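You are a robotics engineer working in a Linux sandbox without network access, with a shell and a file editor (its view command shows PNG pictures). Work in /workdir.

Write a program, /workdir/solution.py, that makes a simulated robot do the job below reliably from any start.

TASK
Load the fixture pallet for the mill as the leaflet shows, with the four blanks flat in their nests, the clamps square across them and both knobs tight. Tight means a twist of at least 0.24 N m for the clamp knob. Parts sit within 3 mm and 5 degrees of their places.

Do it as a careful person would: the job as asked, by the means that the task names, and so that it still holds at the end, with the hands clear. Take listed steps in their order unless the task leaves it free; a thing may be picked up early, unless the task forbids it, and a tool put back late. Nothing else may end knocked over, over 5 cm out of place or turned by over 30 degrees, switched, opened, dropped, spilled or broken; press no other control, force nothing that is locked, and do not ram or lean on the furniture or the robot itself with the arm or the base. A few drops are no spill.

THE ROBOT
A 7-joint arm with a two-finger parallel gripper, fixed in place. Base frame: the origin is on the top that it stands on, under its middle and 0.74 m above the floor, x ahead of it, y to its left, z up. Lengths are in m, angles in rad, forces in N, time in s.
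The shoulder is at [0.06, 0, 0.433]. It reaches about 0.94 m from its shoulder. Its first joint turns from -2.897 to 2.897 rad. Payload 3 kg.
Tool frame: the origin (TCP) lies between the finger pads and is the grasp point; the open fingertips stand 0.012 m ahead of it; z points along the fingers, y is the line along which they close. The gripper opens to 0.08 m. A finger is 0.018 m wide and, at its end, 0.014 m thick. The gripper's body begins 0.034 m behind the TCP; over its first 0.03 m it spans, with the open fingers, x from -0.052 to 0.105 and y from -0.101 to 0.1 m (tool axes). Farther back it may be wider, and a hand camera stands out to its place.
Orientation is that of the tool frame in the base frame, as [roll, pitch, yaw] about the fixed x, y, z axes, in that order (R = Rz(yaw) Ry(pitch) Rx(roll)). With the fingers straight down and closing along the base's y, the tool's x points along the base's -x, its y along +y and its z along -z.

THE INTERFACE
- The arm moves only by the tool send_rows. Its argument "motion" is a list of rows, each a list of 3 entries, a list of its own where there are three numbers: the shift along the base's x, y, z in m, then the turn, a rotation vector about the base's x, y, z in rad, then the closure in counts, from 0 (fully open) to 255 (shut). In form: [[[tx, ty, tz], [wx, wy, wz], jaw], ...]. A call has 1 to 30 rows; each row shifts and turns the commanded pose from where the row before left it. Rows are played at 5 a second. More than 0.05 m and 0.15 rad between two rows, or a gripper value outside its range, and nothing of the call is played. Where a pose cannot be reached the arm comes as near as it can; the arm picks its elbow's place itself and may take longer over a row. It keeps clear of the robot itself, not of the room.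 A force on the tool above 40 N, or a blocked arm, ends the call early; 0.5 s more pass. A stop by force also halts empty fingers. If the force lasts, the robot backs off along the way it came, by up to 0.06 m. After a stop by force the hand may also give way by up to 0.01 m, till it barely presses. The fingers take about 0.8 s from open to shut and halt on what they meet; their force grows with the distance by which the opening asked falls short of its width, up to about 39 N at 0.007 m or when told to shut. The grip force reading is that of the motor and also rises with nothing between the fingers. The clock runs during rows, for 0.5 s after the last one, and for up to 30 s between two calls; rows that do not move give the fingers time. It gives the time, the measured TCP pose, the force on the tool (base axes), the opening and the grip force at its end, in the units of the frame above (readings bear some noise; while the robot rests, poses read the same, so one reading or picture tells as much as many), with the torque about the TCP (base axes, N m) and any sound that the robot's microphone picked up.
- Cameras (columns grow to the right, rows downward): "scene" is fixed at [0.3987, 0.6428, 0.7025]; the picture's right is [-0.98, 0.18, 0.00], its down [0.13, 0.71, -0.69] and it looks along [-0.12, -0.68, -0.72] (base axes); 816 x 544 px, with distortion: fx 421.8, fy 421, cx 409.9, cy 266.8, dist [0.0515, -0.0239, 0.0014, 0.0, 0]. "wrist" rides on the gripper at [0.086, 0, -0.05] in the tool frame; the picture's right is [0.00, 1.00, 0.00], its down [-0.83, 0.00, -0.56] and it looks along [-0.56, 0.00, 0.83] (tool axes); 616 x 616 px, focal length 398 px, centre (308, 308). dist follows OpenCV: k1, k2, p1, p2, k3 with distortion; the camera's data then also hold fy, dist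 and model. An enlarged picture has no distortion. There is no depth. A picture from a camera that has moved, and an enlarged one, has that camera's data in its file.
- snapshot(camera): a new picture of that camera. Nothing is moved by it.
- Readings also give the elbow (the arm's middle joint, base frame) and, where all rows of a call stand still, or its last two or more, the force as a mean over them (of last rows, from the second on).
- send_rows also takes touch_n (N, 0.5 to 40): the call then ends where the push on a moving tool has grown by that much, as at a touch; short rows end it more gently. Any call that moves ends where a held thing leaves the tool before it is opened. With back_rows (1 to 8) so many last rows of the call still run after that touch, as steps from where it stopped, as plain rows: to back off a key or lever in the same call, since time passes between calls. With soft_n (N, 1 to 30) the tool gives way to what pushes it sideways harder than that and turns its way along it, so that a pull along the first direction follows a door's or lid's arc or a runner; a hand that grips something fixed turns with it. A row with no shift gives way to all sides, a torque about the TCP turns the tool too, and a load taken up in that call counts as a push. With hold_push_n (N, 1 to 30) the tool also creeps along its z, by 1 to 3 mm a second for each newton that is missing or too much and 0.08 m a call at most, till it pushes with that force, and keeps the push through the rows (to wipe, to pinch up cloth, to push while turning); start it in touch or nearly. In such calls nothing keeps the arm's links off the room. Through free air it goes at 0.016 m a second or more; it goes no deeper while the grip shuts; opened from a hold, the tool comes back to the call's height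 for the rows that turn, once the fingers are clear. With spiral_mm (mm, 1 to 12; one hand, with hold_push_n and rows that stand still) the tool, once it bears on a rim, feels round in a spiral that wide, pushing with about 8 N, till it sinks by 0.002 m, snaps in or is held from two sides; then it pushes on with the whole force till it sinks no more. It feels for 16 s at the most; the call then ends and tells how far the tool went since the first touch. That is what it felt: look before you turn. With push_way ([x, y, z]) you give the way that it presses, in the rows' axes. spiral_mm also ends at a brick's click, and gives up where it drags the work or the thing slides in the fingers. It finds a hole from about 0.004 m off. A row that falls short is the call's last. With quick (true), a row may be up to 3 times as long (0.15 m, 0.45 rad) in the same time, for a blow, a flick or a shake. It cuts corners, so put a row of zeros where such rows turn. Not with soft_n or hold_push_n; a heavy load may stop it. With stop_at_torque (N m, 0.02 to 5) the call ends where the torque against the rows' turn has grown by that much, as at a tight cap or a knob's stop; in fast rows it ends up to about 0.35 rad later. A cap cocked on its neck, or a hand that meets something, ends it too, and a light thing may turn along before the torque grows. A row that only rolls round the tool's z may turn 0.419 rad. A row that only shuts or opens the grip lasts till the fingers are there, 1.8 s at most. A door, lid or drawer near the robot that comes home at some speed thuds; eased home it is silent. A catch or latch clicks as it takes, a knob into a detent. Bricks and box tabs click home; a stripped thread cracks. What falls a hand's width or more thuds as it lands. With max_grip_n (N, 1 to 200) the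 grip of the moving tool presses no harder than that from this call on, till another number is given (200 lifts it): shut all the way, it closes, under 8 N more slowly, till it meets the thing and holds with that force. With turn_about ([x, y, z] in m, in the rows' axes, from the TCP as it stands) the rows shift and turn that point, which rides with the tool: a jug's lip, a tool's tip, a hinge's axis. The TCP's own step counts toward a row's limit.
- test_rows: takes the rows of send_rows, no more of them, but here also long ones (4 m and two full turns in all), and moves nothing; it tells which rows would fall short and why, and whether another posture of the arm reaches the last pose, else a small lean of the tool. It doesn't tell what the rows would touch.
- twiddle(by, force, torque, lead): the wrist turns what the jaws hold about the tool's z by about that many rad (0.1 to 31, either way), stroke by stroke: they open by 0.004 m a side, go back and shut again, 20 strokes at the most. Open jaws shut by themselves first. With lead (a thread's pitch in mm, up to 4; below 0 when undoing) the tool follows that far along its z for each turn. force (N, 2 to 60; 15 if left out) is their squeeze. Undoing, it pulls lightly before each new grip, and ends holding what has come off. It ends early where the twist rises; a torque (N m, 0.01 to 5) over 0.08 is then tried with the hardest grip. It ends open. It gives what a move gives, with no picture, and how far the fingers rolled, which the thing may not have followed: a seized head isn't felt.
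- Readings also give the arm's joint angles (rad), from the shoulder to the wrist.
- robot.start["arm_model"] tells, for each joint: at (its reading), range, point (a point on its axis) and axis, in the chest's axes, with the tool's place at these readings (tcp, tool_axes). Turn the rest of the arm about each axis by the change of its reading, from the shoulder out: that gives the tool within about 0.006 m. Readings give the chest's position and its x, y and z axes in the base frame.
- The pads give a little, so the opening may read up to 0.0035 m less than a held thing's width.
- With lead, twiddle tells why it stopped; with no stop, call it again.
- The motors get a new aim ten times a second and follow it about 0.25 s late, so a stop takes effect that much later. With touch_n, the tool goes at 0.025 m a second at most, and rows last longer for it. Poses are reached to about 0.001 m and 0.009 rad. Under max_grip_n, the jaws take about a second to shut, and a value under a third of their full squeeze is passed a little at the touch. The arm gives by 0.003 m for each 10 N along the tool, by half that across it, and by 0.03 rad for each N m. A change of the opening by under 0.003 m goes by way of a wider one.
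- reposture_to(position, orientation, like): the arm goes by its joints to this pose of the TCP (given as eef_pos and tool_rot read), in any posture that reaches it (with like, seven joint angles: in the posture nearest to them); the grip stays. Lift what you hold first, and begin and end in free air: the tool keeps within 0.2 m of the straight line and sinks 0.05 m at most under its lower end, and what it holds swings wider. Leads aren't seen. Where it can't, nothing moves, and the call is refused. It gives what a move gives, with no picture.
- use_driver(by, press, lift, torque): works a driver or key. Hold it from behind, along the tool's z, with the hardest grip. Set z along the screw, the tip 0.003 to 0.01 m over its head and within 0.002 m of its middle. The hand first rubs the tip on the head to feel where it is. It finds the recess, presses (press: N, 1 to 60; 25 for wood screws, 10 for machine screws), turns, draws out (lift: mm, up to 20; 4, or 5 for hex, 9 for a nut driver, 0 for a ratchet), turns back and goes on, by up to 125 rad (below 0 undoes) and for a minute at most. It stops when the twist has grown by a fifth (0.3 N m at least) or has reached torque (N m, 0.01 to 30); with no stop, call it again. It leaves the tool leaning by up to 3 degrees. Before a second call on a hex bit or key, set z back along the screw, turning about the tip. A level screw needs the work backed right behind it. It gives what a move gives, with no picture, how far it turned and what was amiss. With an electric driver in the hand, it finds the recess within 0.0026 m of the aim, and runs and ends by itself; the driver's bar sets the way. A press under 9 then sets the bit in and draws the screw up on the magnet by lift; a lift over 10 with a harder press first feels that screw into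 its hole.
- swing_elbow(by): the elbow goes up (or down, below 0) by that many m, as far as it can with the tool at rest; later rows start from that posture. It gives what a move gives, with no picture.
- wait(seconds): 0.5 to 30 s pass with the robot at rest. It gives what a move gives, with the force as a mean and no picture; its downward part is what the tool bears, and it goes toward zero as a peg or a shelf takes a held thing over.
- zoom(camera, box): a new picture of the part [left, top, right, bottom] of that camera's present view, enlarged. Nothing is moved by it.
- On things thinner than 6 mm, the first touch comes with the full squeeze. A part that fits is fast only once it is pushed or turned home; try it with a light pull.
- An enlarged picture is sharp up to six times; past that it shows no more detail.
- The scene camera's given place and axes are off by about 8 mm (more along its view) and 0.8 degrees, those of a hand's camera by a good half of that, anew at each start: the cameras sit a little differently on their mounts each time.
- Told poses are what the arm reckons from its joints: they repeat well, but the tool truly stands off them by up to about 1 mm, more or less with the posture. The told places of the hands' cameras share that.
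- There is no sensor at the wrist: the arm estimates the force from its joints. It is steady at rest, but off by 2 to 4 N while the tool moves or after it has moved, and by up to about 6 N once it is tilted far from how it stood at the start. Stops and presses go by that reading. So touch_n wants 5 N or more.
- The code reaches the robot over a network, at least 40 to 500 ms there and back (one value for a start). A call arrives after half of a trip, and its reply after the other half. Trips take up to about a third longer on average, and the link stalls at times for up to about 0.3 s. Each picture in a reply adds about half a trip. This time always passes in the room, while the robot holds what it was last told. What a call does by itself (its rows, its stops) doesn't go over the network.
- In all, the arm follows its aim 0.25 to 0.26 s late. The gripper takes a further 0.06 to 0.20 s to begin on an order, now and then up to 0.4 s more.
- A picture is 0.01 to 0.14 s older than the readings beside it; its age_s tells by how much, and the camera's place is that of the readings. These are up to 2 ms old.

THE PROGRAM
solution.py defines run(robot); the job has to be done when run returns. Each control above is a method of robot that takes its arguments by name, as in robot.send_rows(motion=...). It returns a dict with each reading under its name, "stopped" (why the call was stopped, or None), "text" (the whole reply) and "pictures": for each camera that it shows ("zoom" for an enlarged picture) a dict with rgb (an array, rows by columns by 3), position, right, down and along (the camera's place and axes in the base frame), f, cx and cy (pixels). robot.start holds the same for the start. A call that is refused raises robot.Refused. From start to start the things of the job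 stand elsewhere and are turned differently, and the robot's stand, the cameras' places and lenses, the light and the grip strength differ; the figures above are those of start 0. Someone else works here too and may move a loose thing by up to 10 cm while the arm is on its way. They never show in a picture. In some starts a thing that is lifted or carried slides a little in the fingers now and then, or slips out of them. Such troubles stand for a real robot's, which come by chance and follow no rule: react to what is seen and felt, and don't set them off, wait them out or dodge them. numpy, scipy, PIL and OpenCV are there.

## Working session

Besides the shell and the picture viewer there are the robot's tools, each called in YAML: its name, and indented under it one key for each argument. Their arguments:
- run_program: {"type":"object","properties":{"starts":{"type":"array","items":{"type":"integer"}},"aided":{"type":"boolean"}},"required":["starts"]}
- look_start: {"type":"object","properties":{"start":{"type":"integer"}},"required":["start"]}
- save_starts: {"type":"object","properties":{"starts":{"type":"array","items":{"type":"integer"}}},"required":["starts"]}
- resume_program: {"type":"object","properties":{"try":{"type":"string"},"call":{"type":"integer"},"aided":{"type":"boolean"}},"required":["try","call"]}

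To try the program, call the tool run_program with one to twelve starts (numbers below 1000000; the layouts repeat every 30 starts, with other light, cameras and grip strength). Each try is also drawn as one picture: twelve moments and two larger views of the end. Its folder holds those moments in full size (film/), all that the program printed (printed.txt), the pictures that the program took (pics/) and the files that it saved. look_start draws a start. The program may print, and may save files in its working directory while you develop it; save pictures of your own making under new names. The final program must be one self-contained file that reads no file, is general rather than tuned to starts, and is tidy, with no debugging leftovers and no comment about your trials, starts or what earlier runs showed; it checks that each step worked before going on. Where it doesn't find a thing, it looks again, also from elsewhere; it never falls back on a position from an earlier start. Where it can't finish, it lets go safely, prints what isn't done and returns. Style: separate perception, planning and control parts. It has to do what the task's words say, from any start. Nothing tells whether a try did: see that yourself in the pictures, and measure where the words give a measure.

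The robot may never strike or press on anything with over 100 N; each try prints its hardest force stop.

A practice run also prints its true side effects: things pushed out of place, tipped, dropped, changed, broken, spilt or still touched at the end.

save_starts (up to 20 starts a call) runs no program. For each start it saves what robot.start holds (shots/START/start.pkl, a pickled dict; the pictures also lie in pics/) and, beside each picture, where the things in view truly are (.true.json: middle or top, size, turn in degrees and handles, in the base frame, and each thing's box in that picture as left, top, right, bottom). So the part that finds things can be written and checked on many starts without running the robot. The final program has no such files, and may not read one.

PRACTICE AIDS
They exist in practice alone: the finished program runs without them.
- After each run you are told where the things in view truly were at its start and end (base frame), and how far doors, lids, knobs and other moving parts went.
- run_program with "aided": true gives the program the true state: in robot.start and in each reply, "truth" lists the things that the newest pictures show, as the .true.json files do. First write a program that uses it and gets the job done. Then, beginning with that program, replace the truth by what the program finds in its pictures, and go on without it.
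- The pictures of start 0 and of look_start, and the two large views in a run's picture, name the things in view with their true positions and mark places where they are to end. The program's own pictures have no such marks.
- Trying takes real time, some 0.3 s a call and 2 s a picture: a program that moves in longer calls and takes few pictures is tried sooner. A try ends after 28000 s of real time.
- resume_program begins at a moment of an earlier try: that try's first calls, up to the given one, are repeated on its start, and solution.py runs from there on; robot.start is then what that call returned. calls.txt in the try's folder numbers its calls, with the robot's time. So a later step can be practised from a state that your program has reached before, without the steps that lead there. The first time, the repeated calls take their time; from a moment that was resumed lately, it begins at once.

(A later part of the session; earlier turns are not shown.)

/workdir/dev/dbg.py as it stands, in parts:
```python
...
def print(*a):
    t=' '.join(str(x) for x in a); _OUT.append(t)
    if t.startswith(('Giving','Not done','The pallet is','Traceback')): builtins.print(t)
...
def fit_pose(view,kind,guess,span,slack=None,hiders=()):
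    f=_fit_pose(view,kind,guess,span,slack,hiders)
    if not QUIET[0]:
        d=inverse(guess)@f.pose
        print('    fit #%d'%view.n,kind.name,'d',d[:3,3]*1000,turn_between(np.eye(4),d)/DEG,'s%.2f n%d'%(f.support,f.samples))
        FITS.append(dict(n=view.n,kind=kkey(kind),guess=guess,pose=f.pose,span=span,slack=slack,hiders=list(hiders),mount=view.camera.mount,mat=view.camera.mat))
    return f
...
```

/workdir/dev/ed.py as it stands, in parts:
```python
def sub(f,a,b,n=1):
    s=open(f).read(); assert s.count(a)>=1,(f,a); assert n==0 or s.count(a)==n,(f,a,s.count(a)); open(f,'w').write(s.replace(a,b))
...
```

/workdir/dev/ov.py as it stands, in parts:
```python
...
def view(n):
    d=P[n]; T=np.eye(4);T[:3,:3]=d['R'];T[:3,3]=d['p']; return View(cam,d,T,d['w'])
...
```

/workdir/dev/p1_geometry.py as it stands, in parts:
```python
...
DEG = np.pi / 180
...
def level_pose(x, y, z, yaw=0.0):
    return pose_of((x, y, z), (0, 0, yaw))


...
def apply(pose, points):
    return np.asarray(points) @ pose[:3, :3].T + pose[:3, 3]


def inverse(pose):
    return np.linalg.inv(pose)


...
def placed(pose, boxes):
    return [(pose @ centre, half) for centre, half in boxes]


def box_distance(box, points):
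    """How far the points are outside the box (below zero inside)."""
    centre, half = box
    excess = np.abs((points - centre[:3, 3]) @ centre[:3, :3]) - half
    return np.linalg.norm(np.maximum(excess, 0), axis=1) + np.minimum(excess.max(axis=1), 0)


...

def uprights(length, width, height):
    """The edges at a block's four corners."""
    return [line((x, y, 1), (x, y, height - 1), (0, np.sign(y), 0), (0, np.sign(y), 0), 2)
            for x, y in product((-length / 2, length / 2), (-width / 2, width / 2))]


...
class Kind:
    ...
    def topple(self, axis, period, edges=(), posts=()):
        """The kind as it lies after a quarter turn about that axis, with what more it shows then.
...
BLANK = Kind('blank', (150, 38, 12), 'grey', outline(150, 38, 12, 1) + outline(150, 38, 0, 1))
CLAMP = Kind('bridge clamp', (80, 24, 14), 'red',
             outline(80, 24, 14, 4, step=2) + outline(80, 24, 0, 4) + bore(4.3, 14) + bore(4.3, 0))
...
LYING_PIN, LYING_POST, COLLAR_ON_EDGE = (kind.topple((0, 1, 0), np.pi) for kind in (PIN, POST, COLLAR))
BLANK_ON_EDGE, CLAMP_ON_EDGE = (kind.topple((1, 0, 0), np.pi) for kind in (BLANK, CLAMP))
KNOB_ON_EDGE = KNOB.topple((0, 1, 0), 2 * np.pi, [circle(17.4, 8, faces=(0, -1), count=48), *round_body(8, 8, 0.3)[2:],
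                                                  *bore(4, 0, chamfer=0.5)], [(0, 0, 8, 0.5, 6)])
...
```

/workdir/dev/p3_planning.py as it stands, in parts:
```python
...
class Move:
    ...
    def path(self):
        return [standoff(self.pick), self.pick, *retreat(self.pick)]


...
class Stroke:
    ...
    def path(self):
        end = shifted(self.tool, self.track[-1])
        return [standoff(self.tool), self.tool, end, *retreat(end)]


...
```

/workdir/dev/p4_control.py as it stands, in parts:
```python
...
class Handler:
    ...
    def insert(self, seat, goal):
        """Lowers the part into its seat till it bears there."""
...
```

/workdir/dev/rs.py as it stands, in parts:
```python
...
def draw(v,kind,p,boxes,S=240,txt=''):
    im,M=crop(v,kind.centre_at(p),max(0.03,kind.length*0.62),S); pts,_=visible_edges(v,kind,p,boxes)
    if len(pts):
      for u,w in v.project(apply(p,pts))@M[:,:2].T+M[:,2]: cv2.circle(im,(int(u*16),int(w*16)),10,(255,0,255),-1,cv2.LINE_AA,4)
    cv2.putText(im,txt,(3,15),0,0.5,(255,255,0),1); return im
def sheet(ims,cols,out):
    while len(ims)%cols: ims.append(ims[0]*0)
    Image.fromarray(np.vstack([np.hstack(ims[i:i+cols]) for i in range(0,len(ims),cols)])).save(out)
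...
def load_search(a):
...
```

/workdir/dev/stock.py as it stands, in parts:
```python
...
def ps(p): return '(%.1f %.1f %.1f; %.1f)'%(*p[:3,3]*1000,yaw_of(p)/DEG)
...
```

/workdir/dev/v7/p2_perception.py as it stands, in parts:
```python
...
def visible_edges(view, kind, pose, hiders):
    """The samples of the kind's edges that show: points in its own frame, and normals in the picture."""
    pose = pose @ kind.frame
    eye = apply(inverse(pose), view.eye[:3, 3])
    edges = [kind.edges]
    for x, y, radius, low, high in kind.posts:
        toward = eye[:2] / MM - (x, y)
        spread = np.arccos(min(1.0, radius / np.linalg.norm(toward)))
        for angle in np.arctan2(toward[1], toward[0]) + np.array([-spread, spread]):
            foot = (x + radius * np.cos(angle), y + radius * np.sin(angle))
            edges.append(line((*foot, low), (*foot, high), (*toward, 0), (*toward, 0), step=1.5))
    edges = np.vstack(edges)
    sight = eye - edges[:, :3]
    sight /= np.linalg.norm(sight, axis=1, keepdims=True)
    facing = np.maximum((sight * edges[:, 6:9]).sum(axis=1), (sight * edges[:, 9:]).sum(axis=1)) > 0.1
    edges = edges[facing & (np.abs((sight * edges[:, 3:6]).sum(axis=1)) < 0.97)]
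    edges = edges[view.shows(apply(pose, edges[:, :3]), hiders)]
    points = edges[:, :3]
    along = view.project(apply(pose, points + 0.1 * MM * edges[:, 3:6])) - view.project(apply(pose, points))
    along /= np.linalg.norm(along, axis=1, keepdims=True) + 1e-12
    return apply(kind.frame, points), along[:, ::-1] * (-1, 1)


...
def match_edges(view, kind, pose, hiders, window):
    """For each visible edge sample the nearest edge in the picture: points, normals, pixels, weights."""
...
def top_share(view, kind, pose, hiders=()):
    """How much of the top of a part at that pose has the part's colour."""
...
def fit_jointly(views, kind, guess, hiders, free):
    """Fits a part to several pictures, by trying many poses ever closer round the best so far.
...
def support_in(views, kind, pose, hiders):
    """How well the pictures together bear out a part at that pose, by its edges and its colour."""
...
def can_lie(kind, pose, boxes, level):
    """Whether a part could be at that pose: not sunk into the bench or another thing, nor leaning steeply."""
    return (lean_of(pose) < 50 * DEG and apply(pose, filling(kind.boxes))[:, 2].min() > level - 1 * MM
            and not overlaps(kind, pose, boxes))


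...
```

```bash
cd /workdir; cat dev/p5_job.py; cat dev/top.py; cat dev/dbg.py; cat dev/rs.py
```

```text
# ======================================================================================
# The job: find everything, then go through the leaflet's steps
# ======================================================================================

class Stuck(Exception):
    """The job cannot go on."""


class Job:
    TRIES = 30              # at one step, counting each thing done to make a part easier to take

    def __init__(self, robot):
        self.arm, self.bench = Arm(robot), Bench()
        self.handler = Handler(self.arm, self.bench)
        self.seats = leaflet_steps()
        self.last_seen = {}     # for each kind of which a part has gone missing, where that was
        self.stray = None       # a part that was found out of place; it is used first

    # ---- finding things

    def spot_pallet(self, distance):
        """Looks round the robot till the pallet shows. Returns all the pictures, and those that show it."""
        views = []
        for bearings in ((25, -10, -45), (-80,), (60, 95), (130, -115)):
            views += [self.handler.look_down_on(bench_point(bearing * DEG, 0.45), distance) for bearing in bearings]
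            self.arm.camera.learn_mat(views)
            sightings = [(fit, view) for view in views for fit in find_pallet(view)]
            if sightings:
                pose = max(sightings, key=lambda sighting: sighting[0].support)[0].pose
                self.bench.pallet = max(alike(level_pose(*pose[:2, 3], 0, yaw_of(pose)), np.pi),
                                        key=lambda pose: pose[:2, 0] @ (pose[:2, 3] - SHOULDER[:2]))
                return views, [view for fit, view in sightings if apart(fit.pose, pose) < 0.03]
        raise Setback('the pallet was not found')

    def measure_pallet(self, distance):
        """Finds the pallet and the leaflet, and calibrates the camera. Returns the pictures from high above."""
        arm, bench, handler = self.arm, self.bench, self.handler
        views, seeing = self.spot_pallet(distance)
        views.append(handler.look_down_on(bench.pallet[:3, 3], 0.5))
        bench.leaflet = find_leaflet(views, bench.pallet)
        for x, distance, heading, tilt in ((0, 0.3, 0, -34), (-0.07, 0.22, 0, 5), (0.06, 0.25, 80, 0),
                                           (0.08, 0.24, -80, 0), (-0.08, 0.24, -80, -15)):
            handler.travel(viewpoint(apply(bench.pallet, (x, 0, 0.02)), distance,
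                                     yaw_of(bench.pallet) + heading * DEG, tilt * DEG))
            seeing.append(arm.look())
        bench.pallet, misfit = calibrate(arm.camera, seeing + views[-1:], bench.pallet)
        if misfit > 1.0:
            raise Setback('the pictures of the pallet do not agree')
        bench.leaflet = find_leaflet(views, bench.pallet)
        return views

    def survey(self):
        """Finds the pallet, the leaflet and the parts."""
        bench, handler = self.bench, self.handler
        self.arm.glide([at_height(self.arm.aim, 0.42)])
        for distance in (0.56, 0.48, 0.62):
            try:
                views = self.measure_pallet(distance)
                views += [handler.look_down_on(apply(bench.pallet, (x, 0, 0)), 0.42) for x in (-0.3, 0.3)]
                break
            except Setback as setback:
                print(f'Setback: {setback}.')
        else:
            raise Stuck('the pallet could not be measured')
        self.take_stock(views)
        blanks = [thing.pose for thing in bench.loose(BLANK) if thing.pose[2, 3] > bench.level + TRAY_FLOOR / 2]
        if len(blanks) == STOCK[BLANK]:
            middle = np.mean(blanks, axis=0)[:2, 3]
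            bench.things.append(Thing(TRAY, level_pose(*middle, bench.level, yaw_of(blanks[0]))))

    def lose(self, thing):
        self.bench.things.remove(thing)
        self.last_seen[thing.kind.upright] = thing.pose[:3, 3]

    def take_stock(self, views):
        """Forgets the loose things that the pictures do not bear out, and adds those that they show."""
        bench = self.bench
        for thing in list(bench.things):
            seeing = [view for view in views if view.frames(thing.kind, thing.pose)]
            others = bench.boxes(but=thing)
            if seeing and not thing.fitted and thing is not self.stray and all(
                    fit_level(view, thing.kind, thing.pose, 2, others).support < SEEN for view in seeing):
                self.lose(thing)
        for kind in STOCK:
            for pose in self.sightings(kind, views) if bench.lacks(kind) else ():
                if bench.lacks(kind) and not bench.taken(kind, pose):
                    bench.things.append(Thing(kind, pose))

    def sightings(self, kind, views):
        """The poses at which the pictures show a kind, the surest first."""
        if kind is PIN:
            for rack in self.bench.loose(RACK):
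                yield from find_pins(views, rack.pose)
            return
        for floor, ground in ((TRAY_FLOOR, 'yellow'), (0, 'mat'))[kind is not BLANK:]:
            fits = [fit for view in views
                    for fit in find_parts(view, kind, self.bench.level + floor, view.eye[:2, 3], 0.45, ground)]
            yield from (fit.pose for fit in sorted(fits, key=lambda fit: -fit.support))

    def identify(self, views, seat, spot):
        """The seat's part as the pictures show it out of place round the spot, borne out from close by; or None."""
        bench, kind = self.bench, seat.kind

        def find(pictures, around, radius, hints=()):
            likely = [pose for pose in bench.holders(seat) if np.linalg.norm((pose[:3, 3] - around)[:2]) < radius]
            return find_anyhow(pictures, kind, bench.boxes(), bench.level, around, radius, likely, hints)

        for sighting in find(views, spot, 0.16)[:3]:
            if sighting.support > 0.25 and not (kind.period and sighting.support > SURE):
                close = self.handler.look_round(sighting.centre, 0.15 + 0.7 * kind.length)
                sighting = next(iter(find(close, sighting.centre, CLOSE, [sighting])), None)
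            if sighting and sighting.support > FOUND:
                return Thing(sighting.kind, sighting.pose)
        return None

    def search(self, seat):
        """Looks for a missing part where it was last seen, and then ever farther round."""
        bench, kind = self.bench, seat.kind
        centre = np.r_[self.last_seen.pop(kind, bench.pallet[:3, 3])[:2], bench.level + 0.022]
        for distance, spot in product((0.33, 0.27), search_spots(bench, centre)):
            if not bench.lacks(kind) or (distance < 0.33 and bench.loose(kind)):
                break
            try:
                views = self.handler.look_round(spot, distance)
                self.stray = self.identify(views, seat, spot)
            except Setback:
                continue
            bench.things += [self.stray] if self.stray else []
            self.take_stock(views)
        self.last_seen.pop(kind, None)
        if not bench.loose(kind):
            raise Stuck(f'no loose {kind.name} was found')

    def recheck_pallet(self):
        """Looks whether the pallet has moved, and follows it with all that is on it."""
        bench = self.bench
        view = self.handler.look_down_on(bench.pallet[:3, 3], 0.36)
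        parts = [box for thing in bench.things for box in placed(thing.pose, thing.kind.boxes)]
        fit = fit_level(view, PALLET, bench.pallet, 10, parts)
        if fit.support < SURE:
            fit = max([fit] + find_parts(view, PALLET, bench.level, bench.pallet[:2, 3], 0.12),
                      key=lambda fit: fit.support)
        pose = min(alike(fit.pose, np.pi), key=lambda pose: abs(wrap(yaw_of(pose) - yaw_of(bench.pallet))))
        if fit.support > SEEN and np.abs(apply(pose - bench.pallet, PALLET.edges[:, :3])).max() > 0.8 * MM:
            bench.move_pallet(pose)

    # ---- making a part easier to take; each of these tells whether it could be done

    def relay(self, thing, choices=all_grips):
        """Brings the part to a free spot, with one of the grips that are the choices for its kind."""
        handler, moves = self.handler, picks(self.bench, thing, choices(thing.kind))
        ground = handler.free_ground() if moves else None
        move = handler.choose(moves)
        if move:
            handler.pick(move)
            if choices is turning_grips:
                handler.turn_back()
            handler.set_down(ground)
        return bool(move)

    def stand_up(self, thing):
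        return self.relay(thing, turning_grips)

    def nudge(self, choices):
        stroke = self.handler.choose(choices)
        if stroke:
            self.handler.stroke(stroke)
            self.lose(stroke.thing)
        return bool(stroke)

    def tip_over(self, thing):
        on_edge = thing.kind is not thing.kind.upright and thing.kind not in TURNING_HOLDS
        return on_edge and thing.laid and self.nudge(tip_overs(self.bench, thing))

    def drag(self, thing):
        return self.nudge(drags(self.bench, thing))

    def lay_beside(self, thing, seat):
        """Lays a nest bar beside a seat that is so near the leaflet that the bar has to go in by its rib."""
        move = (seat.kind is NEST_BAR and is_cramped(self.bench, thing, seat)
                and self.handler.choose(moves_to_seat(self.bench, thing, replace(seat, y=0.48 * seat.y))))
        if move:
            self.handler.pick(move)
            self.handler.put_down(move.goal)
        return bool(move)

    def ease(self, things, seat):
        for thing in things:
            if self.lay_beside(thing, seat) or any(
                    remedy(thing) for remedy in (self.stand_up, self.tip_over, self.relay, self.drag)):
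                self.stray = thing
                return
        self.stray = None
        self.handler.blocked.clear()
        raise Setback(f'the {seat.kind.name} lies where the fingers cannot get at it')

    # ---- the steps

    def is_seated(self, view, seat, thing):
        kind = seat.kind
        fit = fit_pose(view, kind, seat.goal_near(self.bench.pallet, thing.pose),
                       (4, 4, 0, 0, 0, 4 if kind.period else 0), hiders=self.bench.boxes(but=thing))
        return fit.support > SEEN and seat.holds(self.bench.pallet, kind, fit.pose)

    def check_seated(self, seat, thing):
        """Raises Missing unless the hand, just drawn back from the part, sees it in its place."""
        view = self.arm.look()
        if not self.is_seated(view, seat, thing):
            self.recheck_pallet()
            if not self.is_seated(view, seat, thing):
                raise Missing(thing, 'is not seen in its place')

    def square_clamp(self, x):
        """Makes sure that the clamp on the stud at that x is square, before its knob locks it."""
        bench, handler = self.bench, self.handler
        seat = next(seat for seat in self.seats if seat.kind is CLAMP and seat.x == x)
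        clamp, goal = seat.thing, seat.goal_near(bench.pallet, seat.thing.pose)
        for _ in range(4):
            view = handler.look_down_on(goal[:3, 3], 0.22)
            fit = max((fit_level(view, CLAMP, goal @ level_pose(0, 0, 0, turn * DEG), 3, bench.boxes(but=clamp))
                       for turn in sorted(range(-88, 90, 8), key=abs)), key=lambda fit: round(fit.support, 1))
            if fit.support < SEEN or abs(wrap(yaw_of(fit.pose) - yaw_of(goal))) < 2.5 * DEG:
                clamp.pose = goal
                return
            clamp.pose = fit.pose
            move = handler.choose(ranked(
                replace(move, cost=move.cost + strain(bench, clamp, seat.goal_near(bench.pallet, move.start)
                                                      @ move.grip.hold, move.grip.opening))
                for move in picks(bench, clamp, all_grips(CLAMP))))
            if not move:
                break
            try:
                handler.grasp(move)
                handler.turn_to(seat.goal_near(bench.pallet, move.start))
            except Missing as setback:
                print(f'Setback: {setback}.')
        raise Setback('the bridge clamp is not square')

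    def advance(self, seat):
        """One try at a step: fits the part, or else does what has to be done before it can be fitted."""
        bench, handler, kind = self.bench, self.handler, seat.kind
        if handler.held:
            self.stray = handler.held
            handler.set_down(handler.free_ground())
            self.recheck_pallet()
        if bench.lacks(kind) and (kind in self.last_seen or not bench.loose(kind)):
            self.search(seat)
        things = [self.stray] if self.stray in bench.loose(kind) else bench.loose(kind)
        thing = things[0]
        if kind is KNOB:
            self.recheck_pallet()
            self.square_clamp(seat.x)
        over_seat = lean_of(thing.pose) < 10 * DEG and apart(thing.pose, seat.pose(bench.pallet)) < 8 * MM
        if thing.kind is KNOB and over_seat:
            move = handler.choose(picks(bench, thing, usual_grips(KNOB)))
            if not move:
                raise Setback('the hand has no room at the clamp knob')
            handler.grasp(move)
            handler.tighten(seat.pose(bench.pallet))
            self.check_seated(seat, thing)
        elif not seat.holds(bench.pallet, thing.kind, thing.pose):
            move = handler.choose(ranked(move for thing in things for move in moves_to_seat(bench, thing, seat)))
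            if not move:
                return self.ease(things, seat)
            thing = move.thing
            handler.pick(move)
            if kind is KNOB:
                handler.set_on(seat, move.goal)
                handler.tighten(move.goal)
            else:
                handler.insert(seat, move.goal)
                handler.release()
            thing.pose = move.goal
            self.check_seated(seat, thing)
        thing.pose, thing.fitted, seat.thing = seat.goal_near(bench.pallet, thing.pose), True, thing

    def complete(self, seat):
        for _ in range(self.TRIES):
            try:
                self.advance(seat)
            except Setback as setback:
                print(f'Setback: {setback}.')
                if isinstance(setback, Missing):
                    self.lose(setback.thing)
            if seat.thing:
                return
        raise Stuck(f'the {seat.kind.name} could not be fitted')

    def finish(self):
        """Lets go of anything held, takes the hand clear, and says what is not done."""
        arm, handler = self.arm, self.handler
        try:
            if handler.held:
                handler.set_down(handler.free_ground())
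        except Setback:
            if handler.held:
                arm.creep(shifted(arm.aim, -(handler.held.pose[2, 3] + 5 * MM) * UP), 3 * MM, 7)
                handler.release()
        arm.glide([at_height(arm.aim, 0.22)])
        undone = Counter(seat.kind.name for seat in self.seats if not seat.thing)
        if undone:
            print('Not done: ' + ', '.join(f'{count} x {name}' for name, count in undone.items()) + '.')
        else:
            print('The pallet is loaded and both knobs are tight.')


def run(robot):
    job = Job(robot)
    try:
        job.survey()
        for seat in job.seats:
            job.complete(seat)
    except (Setback, Stuck, robot.Refused) as trouble:
        print(f'Giving up: {trouble}.')
    job.finish()

# ---- practice harness: topples parts before their step
def h_turn(job,thing,lie):
    h,b=job.handler,job.bench
    fall=lie.frame@inverse(thing.kind.frame)
    at=TURNING_HOLDS.get(lie,(11.5,0,16))
    g=Grip(inverse(fall)@stance(np.array(at)*MM,0,TURNING_TILT),lie.width,lie.width+10*MM,0.0)
    ground=h.free_ground()
    move=h.choose(picks(b,thing,[g]))
    if not move: print('HARNESS no grip'); return
    h.pick(move); h.held.kind=lie; h.load=h.load@inverse(fall); h.check_hold(); h.set_down(ground)
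def h_pivot(job,thing,sign):
    k=thing.kind; k.way_back=np.array([0,sign,0])
    try: s=job.handler.choose(tip_overs(job.bench,thing))
    finally: del k.way_back
    if s: job.handler.stroke(s)
    else: print('HARNESS no stroke')
def h_roll(job,thing,sign):
    h,a=job.handler,job.arm
    h.pick(h.choose(picks(job.bench,thing,usual_grips(thing.kind))))
    p=thing.pose[:3,3].copy(); p[2]=0.118
    base=stance(p,bearing_of(p))
    h.travel(base); a.glide([base@pose_of(turn=(sign*80*DEG,0,0))],0.6)
    a.work_fingers(0.08); h.held=None
    a.glide([shifted(standoff(a.aim,0.04),0.02*UP)],0.3); a.glide([shifted(base,0.12*UP)],0.6)
def h_far(job,kind): return max(job.bench.loose(kind),key=lambda t: np.linalg.norm(t.pose[:2,3]-SHOULDER[:2]))
def harness(job,k):
    kind=job.seats[k].kind
    if k in (4,5,6,11,12,13,14,15,16) and k in TOPPLE:
        t=h_far(job,kind); print('HARNESS',k,kind.name)
        job.relay(t)
        if k in (4,5): h_pivot(job,t,1 if k==4 else -1)
        if k==11: h_pivot(job,t,1)
        if k==12: h_roll(job,t,1)
        if k in (6,13,14,15,16): h_turn(job,t,kind.toppled[0])
        if k==16: h_turn(job,t,KNOB_ON_HEAD)
        job.lose(t); job.handler.blocked.clear()
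    if k in (7,8) and k in TOPPLE:
        t=min(job.bench.loose(kind),key=lambda t: np.linalg.norm(t.pose[:2,3])); print('HARNESS',k,kind.name)
        job.relay(t); h_roll(job,t,1 if k==7 else -1); job.lose(t)
    if k==15 and 'skew' in TOPPLE:
        seat=job.seats[12]; c=seat.thing; h=job.handler; print('HARNESS skew')
        m=h.choose(picks(job.bench,c,all_grips(CLAMP))); h.grasp(m); h.turn_to(m.start@level_pose(0,0,0,25*DEG)); c.pose=seat.pose(job.bench.pallet)
    print('HARNESS done')
_adv=Job.advance; SEEN_SEATS=set()
def advance(self,seat):
    k=self.seats.index(seat)
    if k not in SEEN_SEATS:
        SEEN_SEATS.add(k)
        try: harness(self,k)
        except Setback as s:
            print('HARNESS Setback',s)
            if isinstance(s,Missing): raise
    return _adv(self,seat)
Job.advance=advance
TOPPLE={4,5,6,7,11,12,13,15,16,'skew'}


# ---------------- development logging (not part of the final program) ----------------
import pickle, time, traceback
np.set_printoptions(precision=2, suppress=True, linewidth=200)
LOG=[]; FITS=[]; NPIC=[0]
import builtins
_OUT=[]
def print(*a):
    t=' '.join(str(x) for x in a); _OUT.append(t)
    if t.startswith(('Giving','Not done','The pallet is','Traceback')): builtins.print(t)
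def ps(p): return '(%.1f %.1f %.1f; %.1f lean %.1f)'%(*p[:3,3]*1000,yaw_of(p)/DEG,lean_of(p)/DEG)
def kkey(k): return k.name if k.upright is k else k.name+'#%d'%k.upright.toppled.index(k)
class Spy:
    def __init__(s,r): s._r=r; s.Refused=r.Refused; s.start=r.start; s.n=0; s.keep(r.start,'start',{})
    def keep(s,d,tag,kw):
        e={k:v for k,v in d.items() if k!='pictures'}; e['tag']=tag; e['kw']=kw; e['n']=s.n
        e['pictures']={c:{k:v for k,v in p.items() if k!='rgb'} for c,p in d.get('pictures',{}).items()}
        LOG.append(e)
    def __getattr__(s,name):
        def f(**kw):
            d=getattr(s._r,name)(**kw); s.n+=1; s.keep(d,name,kw)
            if d.get('pictures'): NPIC[0]+=1
            if name=='test_rows':
                if d.get('would fall short'): print('      [%d] test:'%s.n,d['would fall short'][:90])
            elif 'eef_pos' in d:
                known=('t:','eef_pos','tool_rot','ft_force','moment','grip_width','finger_force','joint angles','elbow','chest','mean force','joints allow','stops so far')
                extra=[l.replace('the force on the tool changed by as much as was asked','touch').split('; the commanded pose now')[0] for l in d['text'].split('\n') if not l.startswith(known)]
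                o={k:v for k,v in kw.items() if k!='motion'}
                if extra or set(o)-{'touch_n'}: print('      [%d] t%.0f'%(s.n,d['t']),name,o,np.array(d['eef_pos'])*1000,'F',d['ft_force'],'M',d['moment'],'w%.1f'%(d['grip_width']*1000),extra)
            return d
        return f
_fit_pose=fit_pose
QUIET=[0]
def fit_pose(view,kind,guess,span,slack=None,hiders=()):
    f=_fit_pose(view,kind,guess,span,slack,hiders)
    if not QUIET[0]:
        d=inverse(guess)@f.pose
        print('    fit #%d'%view.n,kind.name,'d',d[:3,3]*1000,turn_between(np.eye(4),d)/DEG,'s%.2f n%d'%(f.support,f.samples))
        FITS.append(dict(n=view.n,kind=kkey(kind),guess=guess,pose=f.pose,span=span,slack=slack,hiders=list(hiders),mount=view.camera.mount,mat=view.camera.mat))
    return f
_look=Arm.look
def look(self):
    v=_look(self); v.n=NPIC[0]-1; return v
Arm.look=look
def quiet(fn):
    def g(*a,**k):
        QUIET[0]+=1
        try: return fn(*a,**k)
        finally: QUIET[0]-=1
    return g
find_parts=quiet(find_parts); find_pallet=quiet(find_pallet); _cal=quiet(calibrate)
def calibrate(camera,views,pallet):
    p,m=_cal(camera,views,pallet); d=inverse(NOMINAL_MOUNT)@camera.mount
    print('calibrated',ps(p),'misfit %.2f'%m,d[:3,3]*1000,turn_between(np.eye(4),d)*1000,len(views)); return p,m
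def after(cls,name,fn):
    old=getattr(cls,name)
    def g(self,*a,**k):
        r=old(self,*a,**k); fn(self,r,*a,**k); return r
    setattr(cls,name,g)
def before(cls,name,fn):
    old=getattr(cls,name)
    def g(self,*a,**k):
        fn(self,*a,**k); return old(self,*a,**k)
    setattr(cls,name,g)
def stock(s): return ' '.join('%s(%.0f,%.0f)'%(t.kind.name.split()[-1],*t.pose[:2,3]*1000) for t in s.bench.things if not t.fitted)
Job.take_stock=quiet(Job.take_stock)
after(Job,'take_stock',lambda s,r,v: print('stock #%d'%v[-1].n,stock(s)))
STATES={}
def dump(s,seat):
    b=s.bench; k=s.seats.index(seat)
    STATES[k]=dict(call=s.arm.robot.n,k=k,pallet=b.pallet,leaflet=b.leaflet,things=[(kkey(t.kind),t.pose,t.fitted) for t in b.things],mount=s.arm.camera.mount,mat=s.arm.camera.mat,jaw=s.arm.jaw)
    print('== %d'%k,seat.kind.name,seat.x,seat.y,'call',s.arm.robot.n,'cpu %.0f'%time.process_time())
before(Job,'complete',dump)
before(Handler,'grasp',lambda s,m: print('  pick',ps(m.start),'hold',m.grip.hold[:3,3]*1000,kkey(m.thing.kind),'turn %.0f tilt %.0f open %.0f cost %.1f'%(wrist_turn(m.pick)/DEG,np.arccos(min(1,-m.pick[2,2]))/DEG,m.grip.opening*1000,m.cost),'put turn %.0f'%(wrist_turn(m.goal@m.grip.hold)/DEG) if m.goal is not None else 'RELAY'))
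after(Handler,'pick',lambda s,r,m: print('    held w%.1f'%(s.arm.opening*1000),'load',s.load[:3,3]*1000,'q',s.arm.joints))
after(Handler,'height_left',lambda s,r,seat,home,goal: print('    left %.1f'%(r*1000),(s.arm.tool[:3,3]-home[:3,3])*1000))
after(Handler,'put_down',lambda s,r,g: print('    set down',ps(g)))
before(Handler,'stroke',lambda s,k: print('  STROKE',kkey(k.thing.kind),ps(k.thing.pose),'tool',k.tool[:3,3]*1000,k.tool[:3,2],'shift',k.track[-1]*1000,'cost %.1f'%k.cost))
SEARCHES=[]; _find=quiet(find_anyhow)
def find_anyhow(views,kind,boxes,level,around,radius,likely,hints=()):
    t=time.process_time(); r=_find(views,kind,boxes,level,around,radius,likely,hints)
    SEARCHES.append(dict(views=[v.n for v in views],kind=kkey(kind),boxes=boxes,level=level,around=around,radius=radius,likely=likely,hints=[(kkey(h.kind),h.pose) for h in hints],mount=views[0].camera.mount,mat=views[0].camera.mat,found=[(kkey(x.kind),x.pose,x.support) for x in r[:3]]))
    print('  FIND %d'%(len(SEARCHES)-1),'v%d'%len(views),'at (%.0f,%.0f) r%.0f'%(*around[:2]*1000,radius*1000),'%.0fs:'%(time.process_time()-t),' '.join('%s(%.0f,%.0f,%.0f l%.0f)%.2f'%(kkey(x.kind).split()[-1],*x.centre*1000,lean_of(x.pose)/DEG,x.support) for x in r[:3]))
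    return r
_sq=Job.square_clamp
def square_clamp(s,x):
    global fit_level
    old=fit_level; fit_level=quiet(old)
    try: return _sq(s,x)
    finally: fit_level=old
Job.square_clamp=square_clamp
RESUME=None
def resume(job):
    st=RESUME; KINDS={kkey(k):k for k in globals().values() if isinstance(k,Kind)}; b=job.bench
    b.pallet=st['pallet']; b.leaflet=st['leaflet']; b.things=[Thing(KINDS[n],p,f) for n,p,f in st['things']]
    job.arm.camera.mount=st['mount']; job.arm.camera.mat=st['mat']; job.arm.jaw=st['jaw']
    for seat in job.seats[:st['k']]: seat.thing=min((t for t in b.things if t.fitted and t.kind is seat.kind),key=lambda t: apart(t.pose,seat.pose(b.pallet)))
_survey=Job.survey; _complete=Job.complete
Job.survey=lambda s: resume(s) if RESUME else _survey(s)
Job.complete=lambda s,seat: None if seat.thing else _complete(s,seat)
_run=run
def run(robot):
    try: _run(Spy(robot))
    except Exception: print(traceback.format_exc())
    finally:
        for n,o in (('log',LOG),('fits',FITS),('states',STATES),('searches',SEARCHES)): pickle.dump(o,open(n+'.pkl','wb'))
        print('END cpu %.0f'%time.process_time()); open('dbg.txt','w').write('\n'.join(_OUT)+'\n')
STOP=[None]
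_c2=Job.complete
def _complete2(s,seat):
    if STOP[0] is not None and s.seats.index(seat)>STOP[0]: raise Stuck('practice stop')
    return _c2(s,seat)
Job.complete=_complete2
after(Bench,'move_pallet',lambda s,r,p: print('  PALLET moved to',ps(p)))
def _lt(s,r):
    print('  TWIST %.2f'%r,[(f['moment'][2],round(f['grip_width']*1000,1)) for f in LOG[-8:]],LOG[-2]['finger_force'])
after(Handler,'last_turn',_lt)
# replays logged searches: rs.py out.png run:idx ...
from stock import *
def crop(v,point,half,S):
    c=v.project(point[None])[0]; h=half/v.pixel_size(point); k=S/(2*h)
    M=np.array([[k,0,-k*(c[0]-h)],[0,k,-k*(c[1]-h)]])
    return cv2.warpAffine(((v.rgb/255.)**0.7*255).astype(np.uint8),M,(S,S),flags=cv2.INTER_CUBIC),M
def draw(v,kind,p,boxes,S=240,txt=''):
    im,M=crop(v,kind.centre_at(p),max(0.03,kind.length*0.62),S); pts,_=visible_edges(v,kind,p,boxes)
    if len(pts):
      for u,w in v.project(apply(p,pts))@M[:,:2].T+M[:,2]: cv2.circle(im,(int(u*16),int(w*16)),10,(255,0,255),-1,cv2.LINE_AA,4)
    cv2.putText(im,txt,(3,15),0,0.5,(255,255,0),1); return im
def sheet(ims,cols,out):
    while len(ims)%cols: ims.append(ims[0]*0)
    Image.fromarray(np.vstack([np.hstack(ims[i:i+cols]) for i in range(0,len(ims),cols)])).save(out)
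_C={}
def load_search(a):
    run,i=a.split(':'); run='/workdir/runs/'+run
    s=pickle.load(open(run+'/searches.pkl','rb'))[int(i)]
    if run not in _C:
        log=pickle.load(open(run+'/log.pkl','rb')); n=sum(1 for e in log if e['tag']=='snapshot')
        _C[run]=runpics(run)
    cam=Camera(); cam.mount=s['mount']; cam.mat=s['mat']; V=[]
    for n in s['views']:
        d=_C[run][n]; T=np.eye(4);T[:3,:3]=d['R'];T[:3,3]=d['p']; V.append(View(cam,d,T,d['w']))
    s['V']=V; s['K']=KINDS[s['kind']]; s['H']=[Sighting(KINDS[k],p,0) for k,p in s['hints']]
    return s
def redo(s): return find_anyhow(s['V'],s['K'],s['boxes'],s['level'],s['around'],s['radius'],s['likely'],s['H'])
def show(res): return ' '.join('%s(%.0f,%.0f,%.0f l%.0f)%.2f'%(kkey(x.kind).split()[-1],*x.centre*1000,lean_of(x.pose)/DEG,x.support) for x in res[:3])
if __name__=='__main__':
    ims=[]
    for a in sys.argv[2:]:
        s=load_search(a); t=time.time(); res=redo(s); print(a,'%.0fs'%(time.time()-t),show(res),flush=True)
        if res:
            r=res[0]; vs=(s['V']+s['V'])[:3]
            ims+=[draw(v,r.kind,r.pose,s['boxes'],txt=a[-9:]+' %.2f'%fit_pose(v,r.kind,r.pose,(0.6,0.6,0,0,0,0),hiders=s['boxes']).support) for v in vs]
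    sheet(ims,6,sys.argv[1])
```

```bash
cd /workdir/dev; cat stock.py | head -40; cat build.sh resume.sh sum.sh; grep -n "FIND\|HARNESS\|Setback\|STROKE\|Giving" ../runs/046_start63/dbg.txt | cut -c1-220
```

```text
import sys,time; sys.path.insert(0,'/workdir/dev')
from u import *
exec(''.join(open(f'/workdir/dev/{f}').read() for f in ('p1_geometry.py','p2_perception.py','p3_planning.py','p4_control.py','p5_job.py')))
def mkviews(run,cam):
    out=[]
    for d in runpics(run):
        T=np.eye(4);T[:3,:3]=d['R'];T[:3,3]=d['p']; v=View(cam,d,T,d['w']); v.file=d['file']; out.append(v)
    return out
if __name__=='__main__':
  for run in sys.argv[1:]:
    cam=Camera(); V=mkviews(run,cam); cam.learn_mat(V[:3])
    if os.path.exists(run+'/fits.pkl'): cam.mount=pickle.load(open(run+'/fits.pkl','rb'))[-1]['mount']
    print(run,len(V))
    for kind in STOCK:
        for floor,ground in ((TRAY_FLOOR,'yellow'),(0,'mat'))[kind is not BLANK:]:
            t=time.time(); print(' ',kind.name,ground,' | '.join(' '.join('(%.0f,%.0f)%.0f,%.0f,%.0f'%(*f.pose[:2,3]*1000,f.support*100,top_share(v,kind,f.pose)*100,ground_share(v,kind,f.pose,ground)*100) for f in find_parts(v,kind,floor,v.eye[:2,3],0.45,ground)) for v in V[:4]+V[9:10]))
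def kkey(k): return k.name if k.upright is k else k.name+'#%d'%k.upright.toppled.index(k)
KINDS={kkey(k):k for k in list(globals().values()) if isinstance(k,Kind)}
def state(run,k):
    st=pickle.load(open(run+'/states.pkl','rb'))[k]; b=Bench()
    b.pallet=st['pallet']; b.leaflet=st['leaflet']; b.things=[Thing(KINDS[n],p,f) for n,p,f in st['things']]
    cam=Camera(); cam.mount=st['mount']; cam.mat=st['mat']
    return b,cam
def ps(p): return '(%.1f %.1f %.1f; %.1f)'%(*p[:3,3]*1000,yaw_of(p)/DEG)
def drawbox(img,v,box,col=(255,0,255)):
    c,h=box; P=np.array(list(product(*[(-x,x) for x in h])))
    for i in range(8):
        for j in range(i):
            if bin(i^j).count('1')==1:
                pts=apply(c,np.linspace(P[i],P[j],60)); ok=apply(inverse(v.eye),pts)[:,2]>0.02
                for u,w in v.project(pts[ok]): 
                    if abs(u)<3000 and abs(w)<3000: cv2.circle(img,(int(u),int(w)),1,col,-1)
#!/bin/bash
cd /workdir/dev; cat p1_geometry.py p2_perception.py p3_planning.py p4_control.py p5_job.py "$@" > ../solution.py; python3 -c "
import sys; sys.dont_write_bytecode=True; sys.path.insert(0,'/workdir'); import solution"
#!/bin/bash
# resume.sh run step [last step] [extra.py]: builds a solution that continues that run at that step
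cd /workdir/dev; python3 - "$1" "$2" "${3:-99}" <<'P'
import pickle,sys
st=pickle.load(open(f'/workdir/runs/{sys.argv[1]}/states.pkl','rb'))[int(sys.argv[2])]
open('/tmp/resume.py','w').write(f'\nRESUME=pickle.loads({pickle.dumps(st)!r})\nSTOP[0]={sys.argv[3]}\n'); print('call',st['call'])
P
./build.sh dbg.py /tmp/resume.py $4
#!/bin/bash
# short story of runs
for r in "$@"; do echo "## $r"; awk '/^== /{step=$2} /Setback|Giving|Not done|loaded and|Error|RELAY|DROP|FIND|STROKE|PALLET|HARNESS [^d]|TWIST|spiral_mm|fell short|limit at 40/{s=$0; gsub(/^ +/,"",s); gsub(/dowel |setting |bridge |thrust |clamp k|nest /,"",s); sub(/ hold \[[^]]*\]/,"",s); sub(/ tool \[[^]]*\] \[[^]]*\]/,"",s); sub(/ cost [-0-9.]*/,"",s); if (s ~ /^FIND/) {n=split(s,a," "); s=a[1]" "a[2]" "a[5]" "a[6]" "a[8]" "a[9]" "a[10]" "a[11]} if (s ~ /^\[/) sub(/F \[.*\] w/,"w",s); print "["step"] " substr(s,1,130)}' $r/dbg.txt | uniq -c | sed 's/^ *1 //'; done
4:HARNESS done
19:HARNESS done
30:HARNESS done
41:HARNESS done
50:Setback: the dowel pin sits askew in the fingers.
65:HARNESS 4 nest bar
69:HARNESS Setback the nest bar is not where it was
70:Setback: the nest bar is not where it was.
71:  FIND 0 v3 at (415,-8) r160 29s: bar(405,60,9 l0)0.93 bar#2(401,-80,27 l0)0.24 bar#2(464,8,9 l0)0.17
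91:HARNESS 5 nest bar
99:  STROKE nest bar (307.4 -317.3 -0.3; 135.0 lean 0.0) tool [ 319.78 -304.94   29.68] [ 0.  0. -1.] shift [28.15 28.15 -9.26] cost 0.5
101:HARNESS done
102:  FIND 1 v3 at (336,-289) r160 31s: bar(310,-315,9 l0)0.87 bar(242,-246,9 l0)0.21 bar(365,-372,9 l0)0.20
115:HARNESS 6 setting post
128:HARNESS done
129:  FIND 2 v3 at (347,-282) r160 10s: post#0(342,-283,12 l0)0.75 post(427,-228,41 l0)0.06
130:  FIND 3 v3 at (342,-283) r15 1s: post#0(342,-283,12 l0)0.76
148:HARNESS 7 blank
159:HARNESS done
160:  FIND 4 v3 at (291,-296) r160 14s: blank(307,-331,6 l0)0.86 blank(208,-446,6 l0)0.28 blank#0(207,-424,19 l0)0.13
172:HARNESS done
183:HARNESS done
194:HARNESS done
205:HARNESS 11 bridge clamp
206:  STROKE bridge clamp (223.2 128.4 -0.3; 66.4 lean 0.0) tool [238.79 121.58  25.68] [-0.  0. -1.] shift [ 33.7  -14.74  -7.57] cost 10.3
208:HARNESS done
209:  FIND 5 v3 at (257,114) r160 3s: clamp(198,8,21 l0)0.42 clamp(238,121,7 l0)0.29 clamp(171,-11,21 l0)0.18
210:  FIND 6 v3 at (198,8) r15 1s: clamp(197,4,21 l0)0.47
211:  FIND 7 v3 at (238,121) r15 2s: clamp(241,120,12 l3)0.24
213:  FIND 8 v3 at (257,-116) r160 3s: clamp(198,-2,21 l0)0.64
214:  FIND 9 v3 at (198,-2) r15 2s: clamp(197,4,21 l0)0.48
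218:Setback: the bridge clamp is not in the fingers.
219:  FIND 10 v3 at (195,5) r160 3s: clamp(197,4,21 l0)0.63 clamp#0(237,123,12 l0)0.47 clamp(167,-11,21 l0)0.14
220:  FIND 11 v3 at (197,4) r15 2s: clamp(197,4,21 l0)0.47
221:  FIND 12 v3 at (237,123) r15 2s: clamp(235,122,7 l0)0.20
223:  FIND 13 v3 at (317,-190) r160 3s: clamp#0(452,-228,12 l0)0.04 clamp(433,-253,7 l0)0.02 clamp(254,-106,29 l0)0.02
225:  FIND 14 v3 at (425,14) r160 4s: clamp#0(494,110,32 l0)0.07 clamp#0(551,58,32 l0)0.05 clamp(444,101,51 l0)0.05
227:  FIND 15 v3 at (303,208) r160 3s: clamp#0(238,122,12 l0)0.39 clamp(445,110,51 l0)0.03 clamp#0(436,127,32 l0)0.03
228:  FIND 16 v3 at (238,122) r15 2s: clamp(240,120,7 l0)0.21
230:  FIND 17 v3 at (211,-435) r160 3s: clamp#0(167,-606,12 l0)0.07 clamp(253,-526,7 l0)0.02 clamp#0(77,-380,12 l0)0.02
232:  FIND 18 v3 at (429,-368) r160 4s: clamp(429,-250,7 l0)0.04 clamp(428,-218,7 l0)0.02 clamp#0(598,-408,12 l0)0.01
234:  FIND 19 v3 at (584,-201) r160 3s: clamp#0(653,-84,55 l23)-0.05
236:  FIND 20 v3 at (635,21) r160 3s: clamp#0(652,150,32 l0)0.07 clamp#0(674,-57,58 l12)-0.01
238:  FIND 21 v3 at (568,239) r160 4s: clamp(619,184,51 l0)0.04 clamp#0(591,212,32 l0)0.03 clamp#0(507,172,56 l0)0.03
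240:  FIND 22 v3 at (401,394) r160 4s: clamp#0(454,311,12 l0)0.05 clamp(516,320,21 l0)0.05 clamp(351,232,7 l0)0.04
242:  FIND 23 v3 at (179,445) r160 4s: clamp(101,326,7 l0)0.03 clamp(154,381,7 l0)0.01 clamp(204,437,7 l0)0.01
282:    t=h_far(job,kind); print('HARNESS',k,kind.name)
```

```bash
cd /workdir/dev; cat > /tmp/e1.py <<'E'
import sys; sys.path.insert(0,'/workdir/dev')
from rs import *
ims=[]
for a in ('046_start63:7','046_start63:12','046_start63:10'):
    s=load_search(a)
    p=level_pose(0.2378,0.1222,s['level'],66.4*DEG)
    others=[b for b in s['boxes'] if box_distance(b,p[None,:3,3])[0]<0.07]
    p=fit_jointly(s['V'],CLAMP_ON_EDGE,p,others,free=False)
    print(a,ps(p),support_in(s['V'],CLAMP_ON_EDGE,p,s['boxes']),can_lie(CLAMP_ON_EDGE,p,others,s['level']))
    for v in s['V']:
        f=fit_pose(v,CLAMP_ON_EDGE,p,(0.6,0.6,0,0,0,0),hiders=s['boxes'])
        pts,nr,found,w=match_edges(v,CLAMP_ON_EDGE,f.pose,s['boxes'],1.5)
        print('   ',f.support,f.samples,top_share(v,CLAMP_ON_EDGE,p,s['boxes']))
        ims.append(draw(v,CLAMP_ON_EDGE,p,s['boxes'],S=400,txt='%.2f'%f.support))
sheet(ims,3,'/tmp/e1.png')
E
python3 /tmp/e1.py
```

```text
046_start63:7 (236.8 120.1 -0.3; 65.5) 0.0931174883565124 True
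    0.017520968140432025 88 0.9999044
    0.047780083373113305 88 1.0
    0.44084097420423296 162 0.99711585
046_start63:12 (237.9 123.9 -0.3; 66.3) 0.025379221710461364 True
    0.011890174296071747 88 1.0
    0.0646662210350687 88 0.99873227
    0.04004841204341251 161 0.96491814
046_start63:10 (236.8 122.5 -0.3; 65.8) 0.4588836368693885 True
    0.7707331853421254 184 0.8098008
    0.33726087077782346 99 0.8897745
    0.6335251527629119 181 0.8855394
```

View /tmp/e1.png

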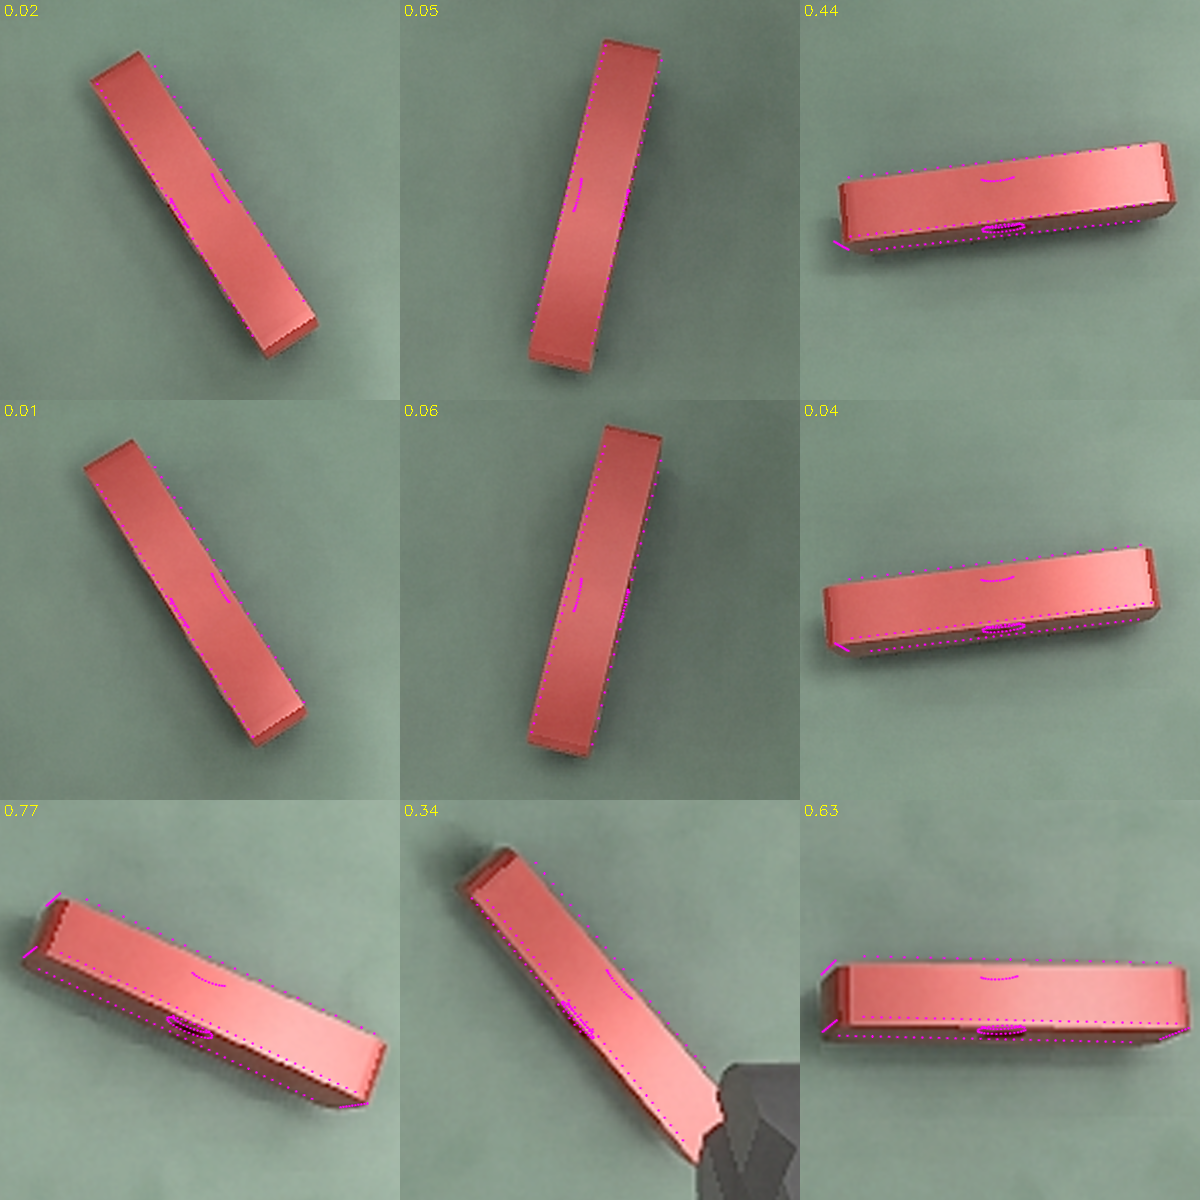

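```bash
cd /workdir/dev; cat ed.py; python3 - <<'E'
from ed import *
sub('p1_geometry.py','''BLANK_ON_EDGE, CLAMP_ON_EDGE = (kind.topple((1, 0, 0), np.pi) for kind in (BLANK, CLAMP))
''','''BLANK_ON_EDGE = BLANK.topple((1, 0, 0), np.pi, uprights(150, 37, 12, step=1))
CLAMP_ON_EDGE = CLAMP.topple((1, 0, 0), np.pi, uprights(79.6, 18.5, 14, step=1))
''')
sub('p1_geometry.py','''def uprights(length, width, height):''','''def uprights(length, width, height, step=2.0):''')
sub('p1_geometry.py','''(0, np.sign(y), 0), (0, np.sign(y), 0), 2)''','''(0, np.sign(y), 0), (0, np.sign(y), 0), step)''')
sub('p2_perception.py','''    pose = pose @ kind.frame
    eye = apply(inverse(pose), view.eye[:3, 3])
''','''    if kind in (BLANK_ON_EDGE, CLAMP_ON_EDGE):
        hiders = [*hiders, *placed(pose, kind.boxes)]
    pose = pose @ kind.frame
    eye = apply(inverse(pose), view.eye[:3, 3])
''')
E
python3 /tmp/e1.py; python3 rs.py /tmp/e2.png 046_start63:{5,7,10,12,15,16}; cat ../runs/045_start26/printed.txt | cut -c1-200 | head -30; sed -n 150,260p ../runs/045_start26/calls.txt | cut -c1-110
```

```text
def sub(f,a,b,n=1):
    s=open(f).read(); assert s.count(a)>=1,(f,a); assert n==0 or s.count(a)==n,(f,a,s.count(a)); open(f,'w').write(s.replace(a,b))
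def cut(f,a,b,new):
    """replace from the start of a up to (not including) b"""
    s=open(f).read(); assert s.count(a)==1,(f,a,s.count(a)); i=s.index(a); j=s.index(b,i+1) if b else len(s); open(f,'w').write(s[:i]+new+s[j:])
046_start63:7 (237.5 121.2 -0.3; 66.2) 0.1107171096621145 True
    3.190553141161253e-22 60 1.0
    4.378550721734992e-22 60 1.0
    0.664302657972687 137 1.0
046_start63:12 (237.9 121.6 -0.3; 66.7) 0.10946129782841811 True
    3.49059954212139e-22 60 1.0
    2.9740273818083396e-22 60 1.0
    0.6567677869705086 134 0.99859685
046_start63:10 (237.2 122.1 -0.3; 65.8) 0.4044048975948379 True
    0.8682147621319086 156 0.8605012
    0.23504301158683166 69 0.9239417
    0.6180425770897917 166 0.9310147
046_start63:5 4s clamp(198,8,21 l0)0.42 clamp(238,121,7 l0)0.29 clamp(171,-11,21 l0)0.18
046_start63:7 2s clamp(241,120,12 l3)0.24
046_start63:10 4s clamp(197,4,21 l0)0.63 clamp#0(237,122,12 l0)0.40 clamp(167,-11,21 l0)0.14
046_start63:12 2s clamp(235,122,7 l0)0.20
046_start63:15 4s clamp#0(238,121,12 l0)0.74 clamp#0(449,122,50 l0)0.06
046_start63:16 2s clamp(240,120,7 l0)0.21
Setback: the nest bar is not in the fingers.
Giving up: no loose nest bar was found.
Not done: 1 x nest bar, 1 x setting post, 4 x blank, 2 x bridge clamp, 2 x thrust collar, 2 x clamp knob.
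150 302.2 s snapshot
151 304.0 s send_rows
152 304.3 s test_rows
153 307.1 s send_rows
154 308.9 s send_rows
155 311.2 s send_rows
156 311.3 s test_rows
157 315.1 s send_rows
158 315.2 s snapshot
159 315.4 s test_rows
160 315.5 s test_rows
161 319.1 s send_rows
162 319.2 s snapshot
163 319.4 s test_rows
164 319.5 s test_rows
165 324.8 s send_rows
166 324.9 s snapshot
167 355.0 s test_rows
168 358.7 s send_rows
169 358.8 s snapshot
170 358.9 s test_rows
171 359.1 s test_rows
172 362.7 s send_rows
173 362.8 s snapshot
174 363.0 s test_rows
175 363.1 s test_rows
176 368.4 s send_rows
177 368.4 s snapshot
178 388.8 s test_rows
179 392.2 s send_rows
180 392.3 s snapshot
181 392.6 s test_rows
182 392.7 s test_rows
183 397.3 s send_rows
184 397.4 s snapshot
185 399.5 s send_rows
186 402.1 s send_rows
187 403.8 s send_rows
188 403.9 s snapshot
189 405.7 s send_rows
190 407.8 s test_rows
191 409.4 s test_rows
192 416.2 s send_rows
193 421.6 s send_rows
194 425.5 s send_rows
195 426.9 s send_rows
196 429.1 s send_rows
197 429.6 s test_rows
198 429.8 s test_rows
199 431.8 s send_rows
200 434.6 s send_rows
201 436.6 s send_rows
202 437.4 s send_rows
203 440.0 s send_rows
204 441.6 s send_rows
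205 441.8 s test_rows
206 445.2 s send_rows
207 445.3 s snapshot
208 445.5 s test_rows
209 445.6 s test_rows
210 449.2 s send_rows
211 449.3 s snapshot
212 449.5 s test_rows
213 449.7 s test_rows
214 454.9 s send_rows
215 455.0 s snapshot
216 485.1 s test_rows
217 488.8 s send_rows
218 488.9 s snapshot
219 489.1 s test_rows
220 489.2 s test_rows
221 492.8 s send_rows
222 492.9 s snapshot
223 493.1 s test_rows
224 493.2 s test_rows
225 498.6 s send_rows
226 498.7 s snapshot
227 515.2 s test_rows
228 515.3 s test_rows
229 519.3 s send_rows
230 522.1 s send_rows
231 524.0 s send_rows
232 524.8 s send_rows
233 527.4 s send_rows
234 529.0 s send_rows
235 529.1 s test_rows
236 532.6 s send_rows
237 532.7 s snapshot
238 532.9 s test_rows
239 533.0 s test_rows
240 536.6 s send_rows
241 536.7 s snapshot
242 536.9 s test_rows
243 537.0 s test_rows
244 542.2 s send_rows
245 542.3 s snapshot
246 572.5 s test_rows
247 576.5 s send_rows
248 576.6 s snapshot
249 576.8 s test_rows
250 576.9 s test_rows
251 580.6 s send_rows
252 580.7 s snapshot
253 580.9 s test_rows
254 581.0 s test_rows
255 586.2 s send_rows
256 586.3 s snapshot
257 604.4 s test_rows
258 604.5 s test_rows
259 608.5 s send_rows
260 611.3 s send_rows
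```

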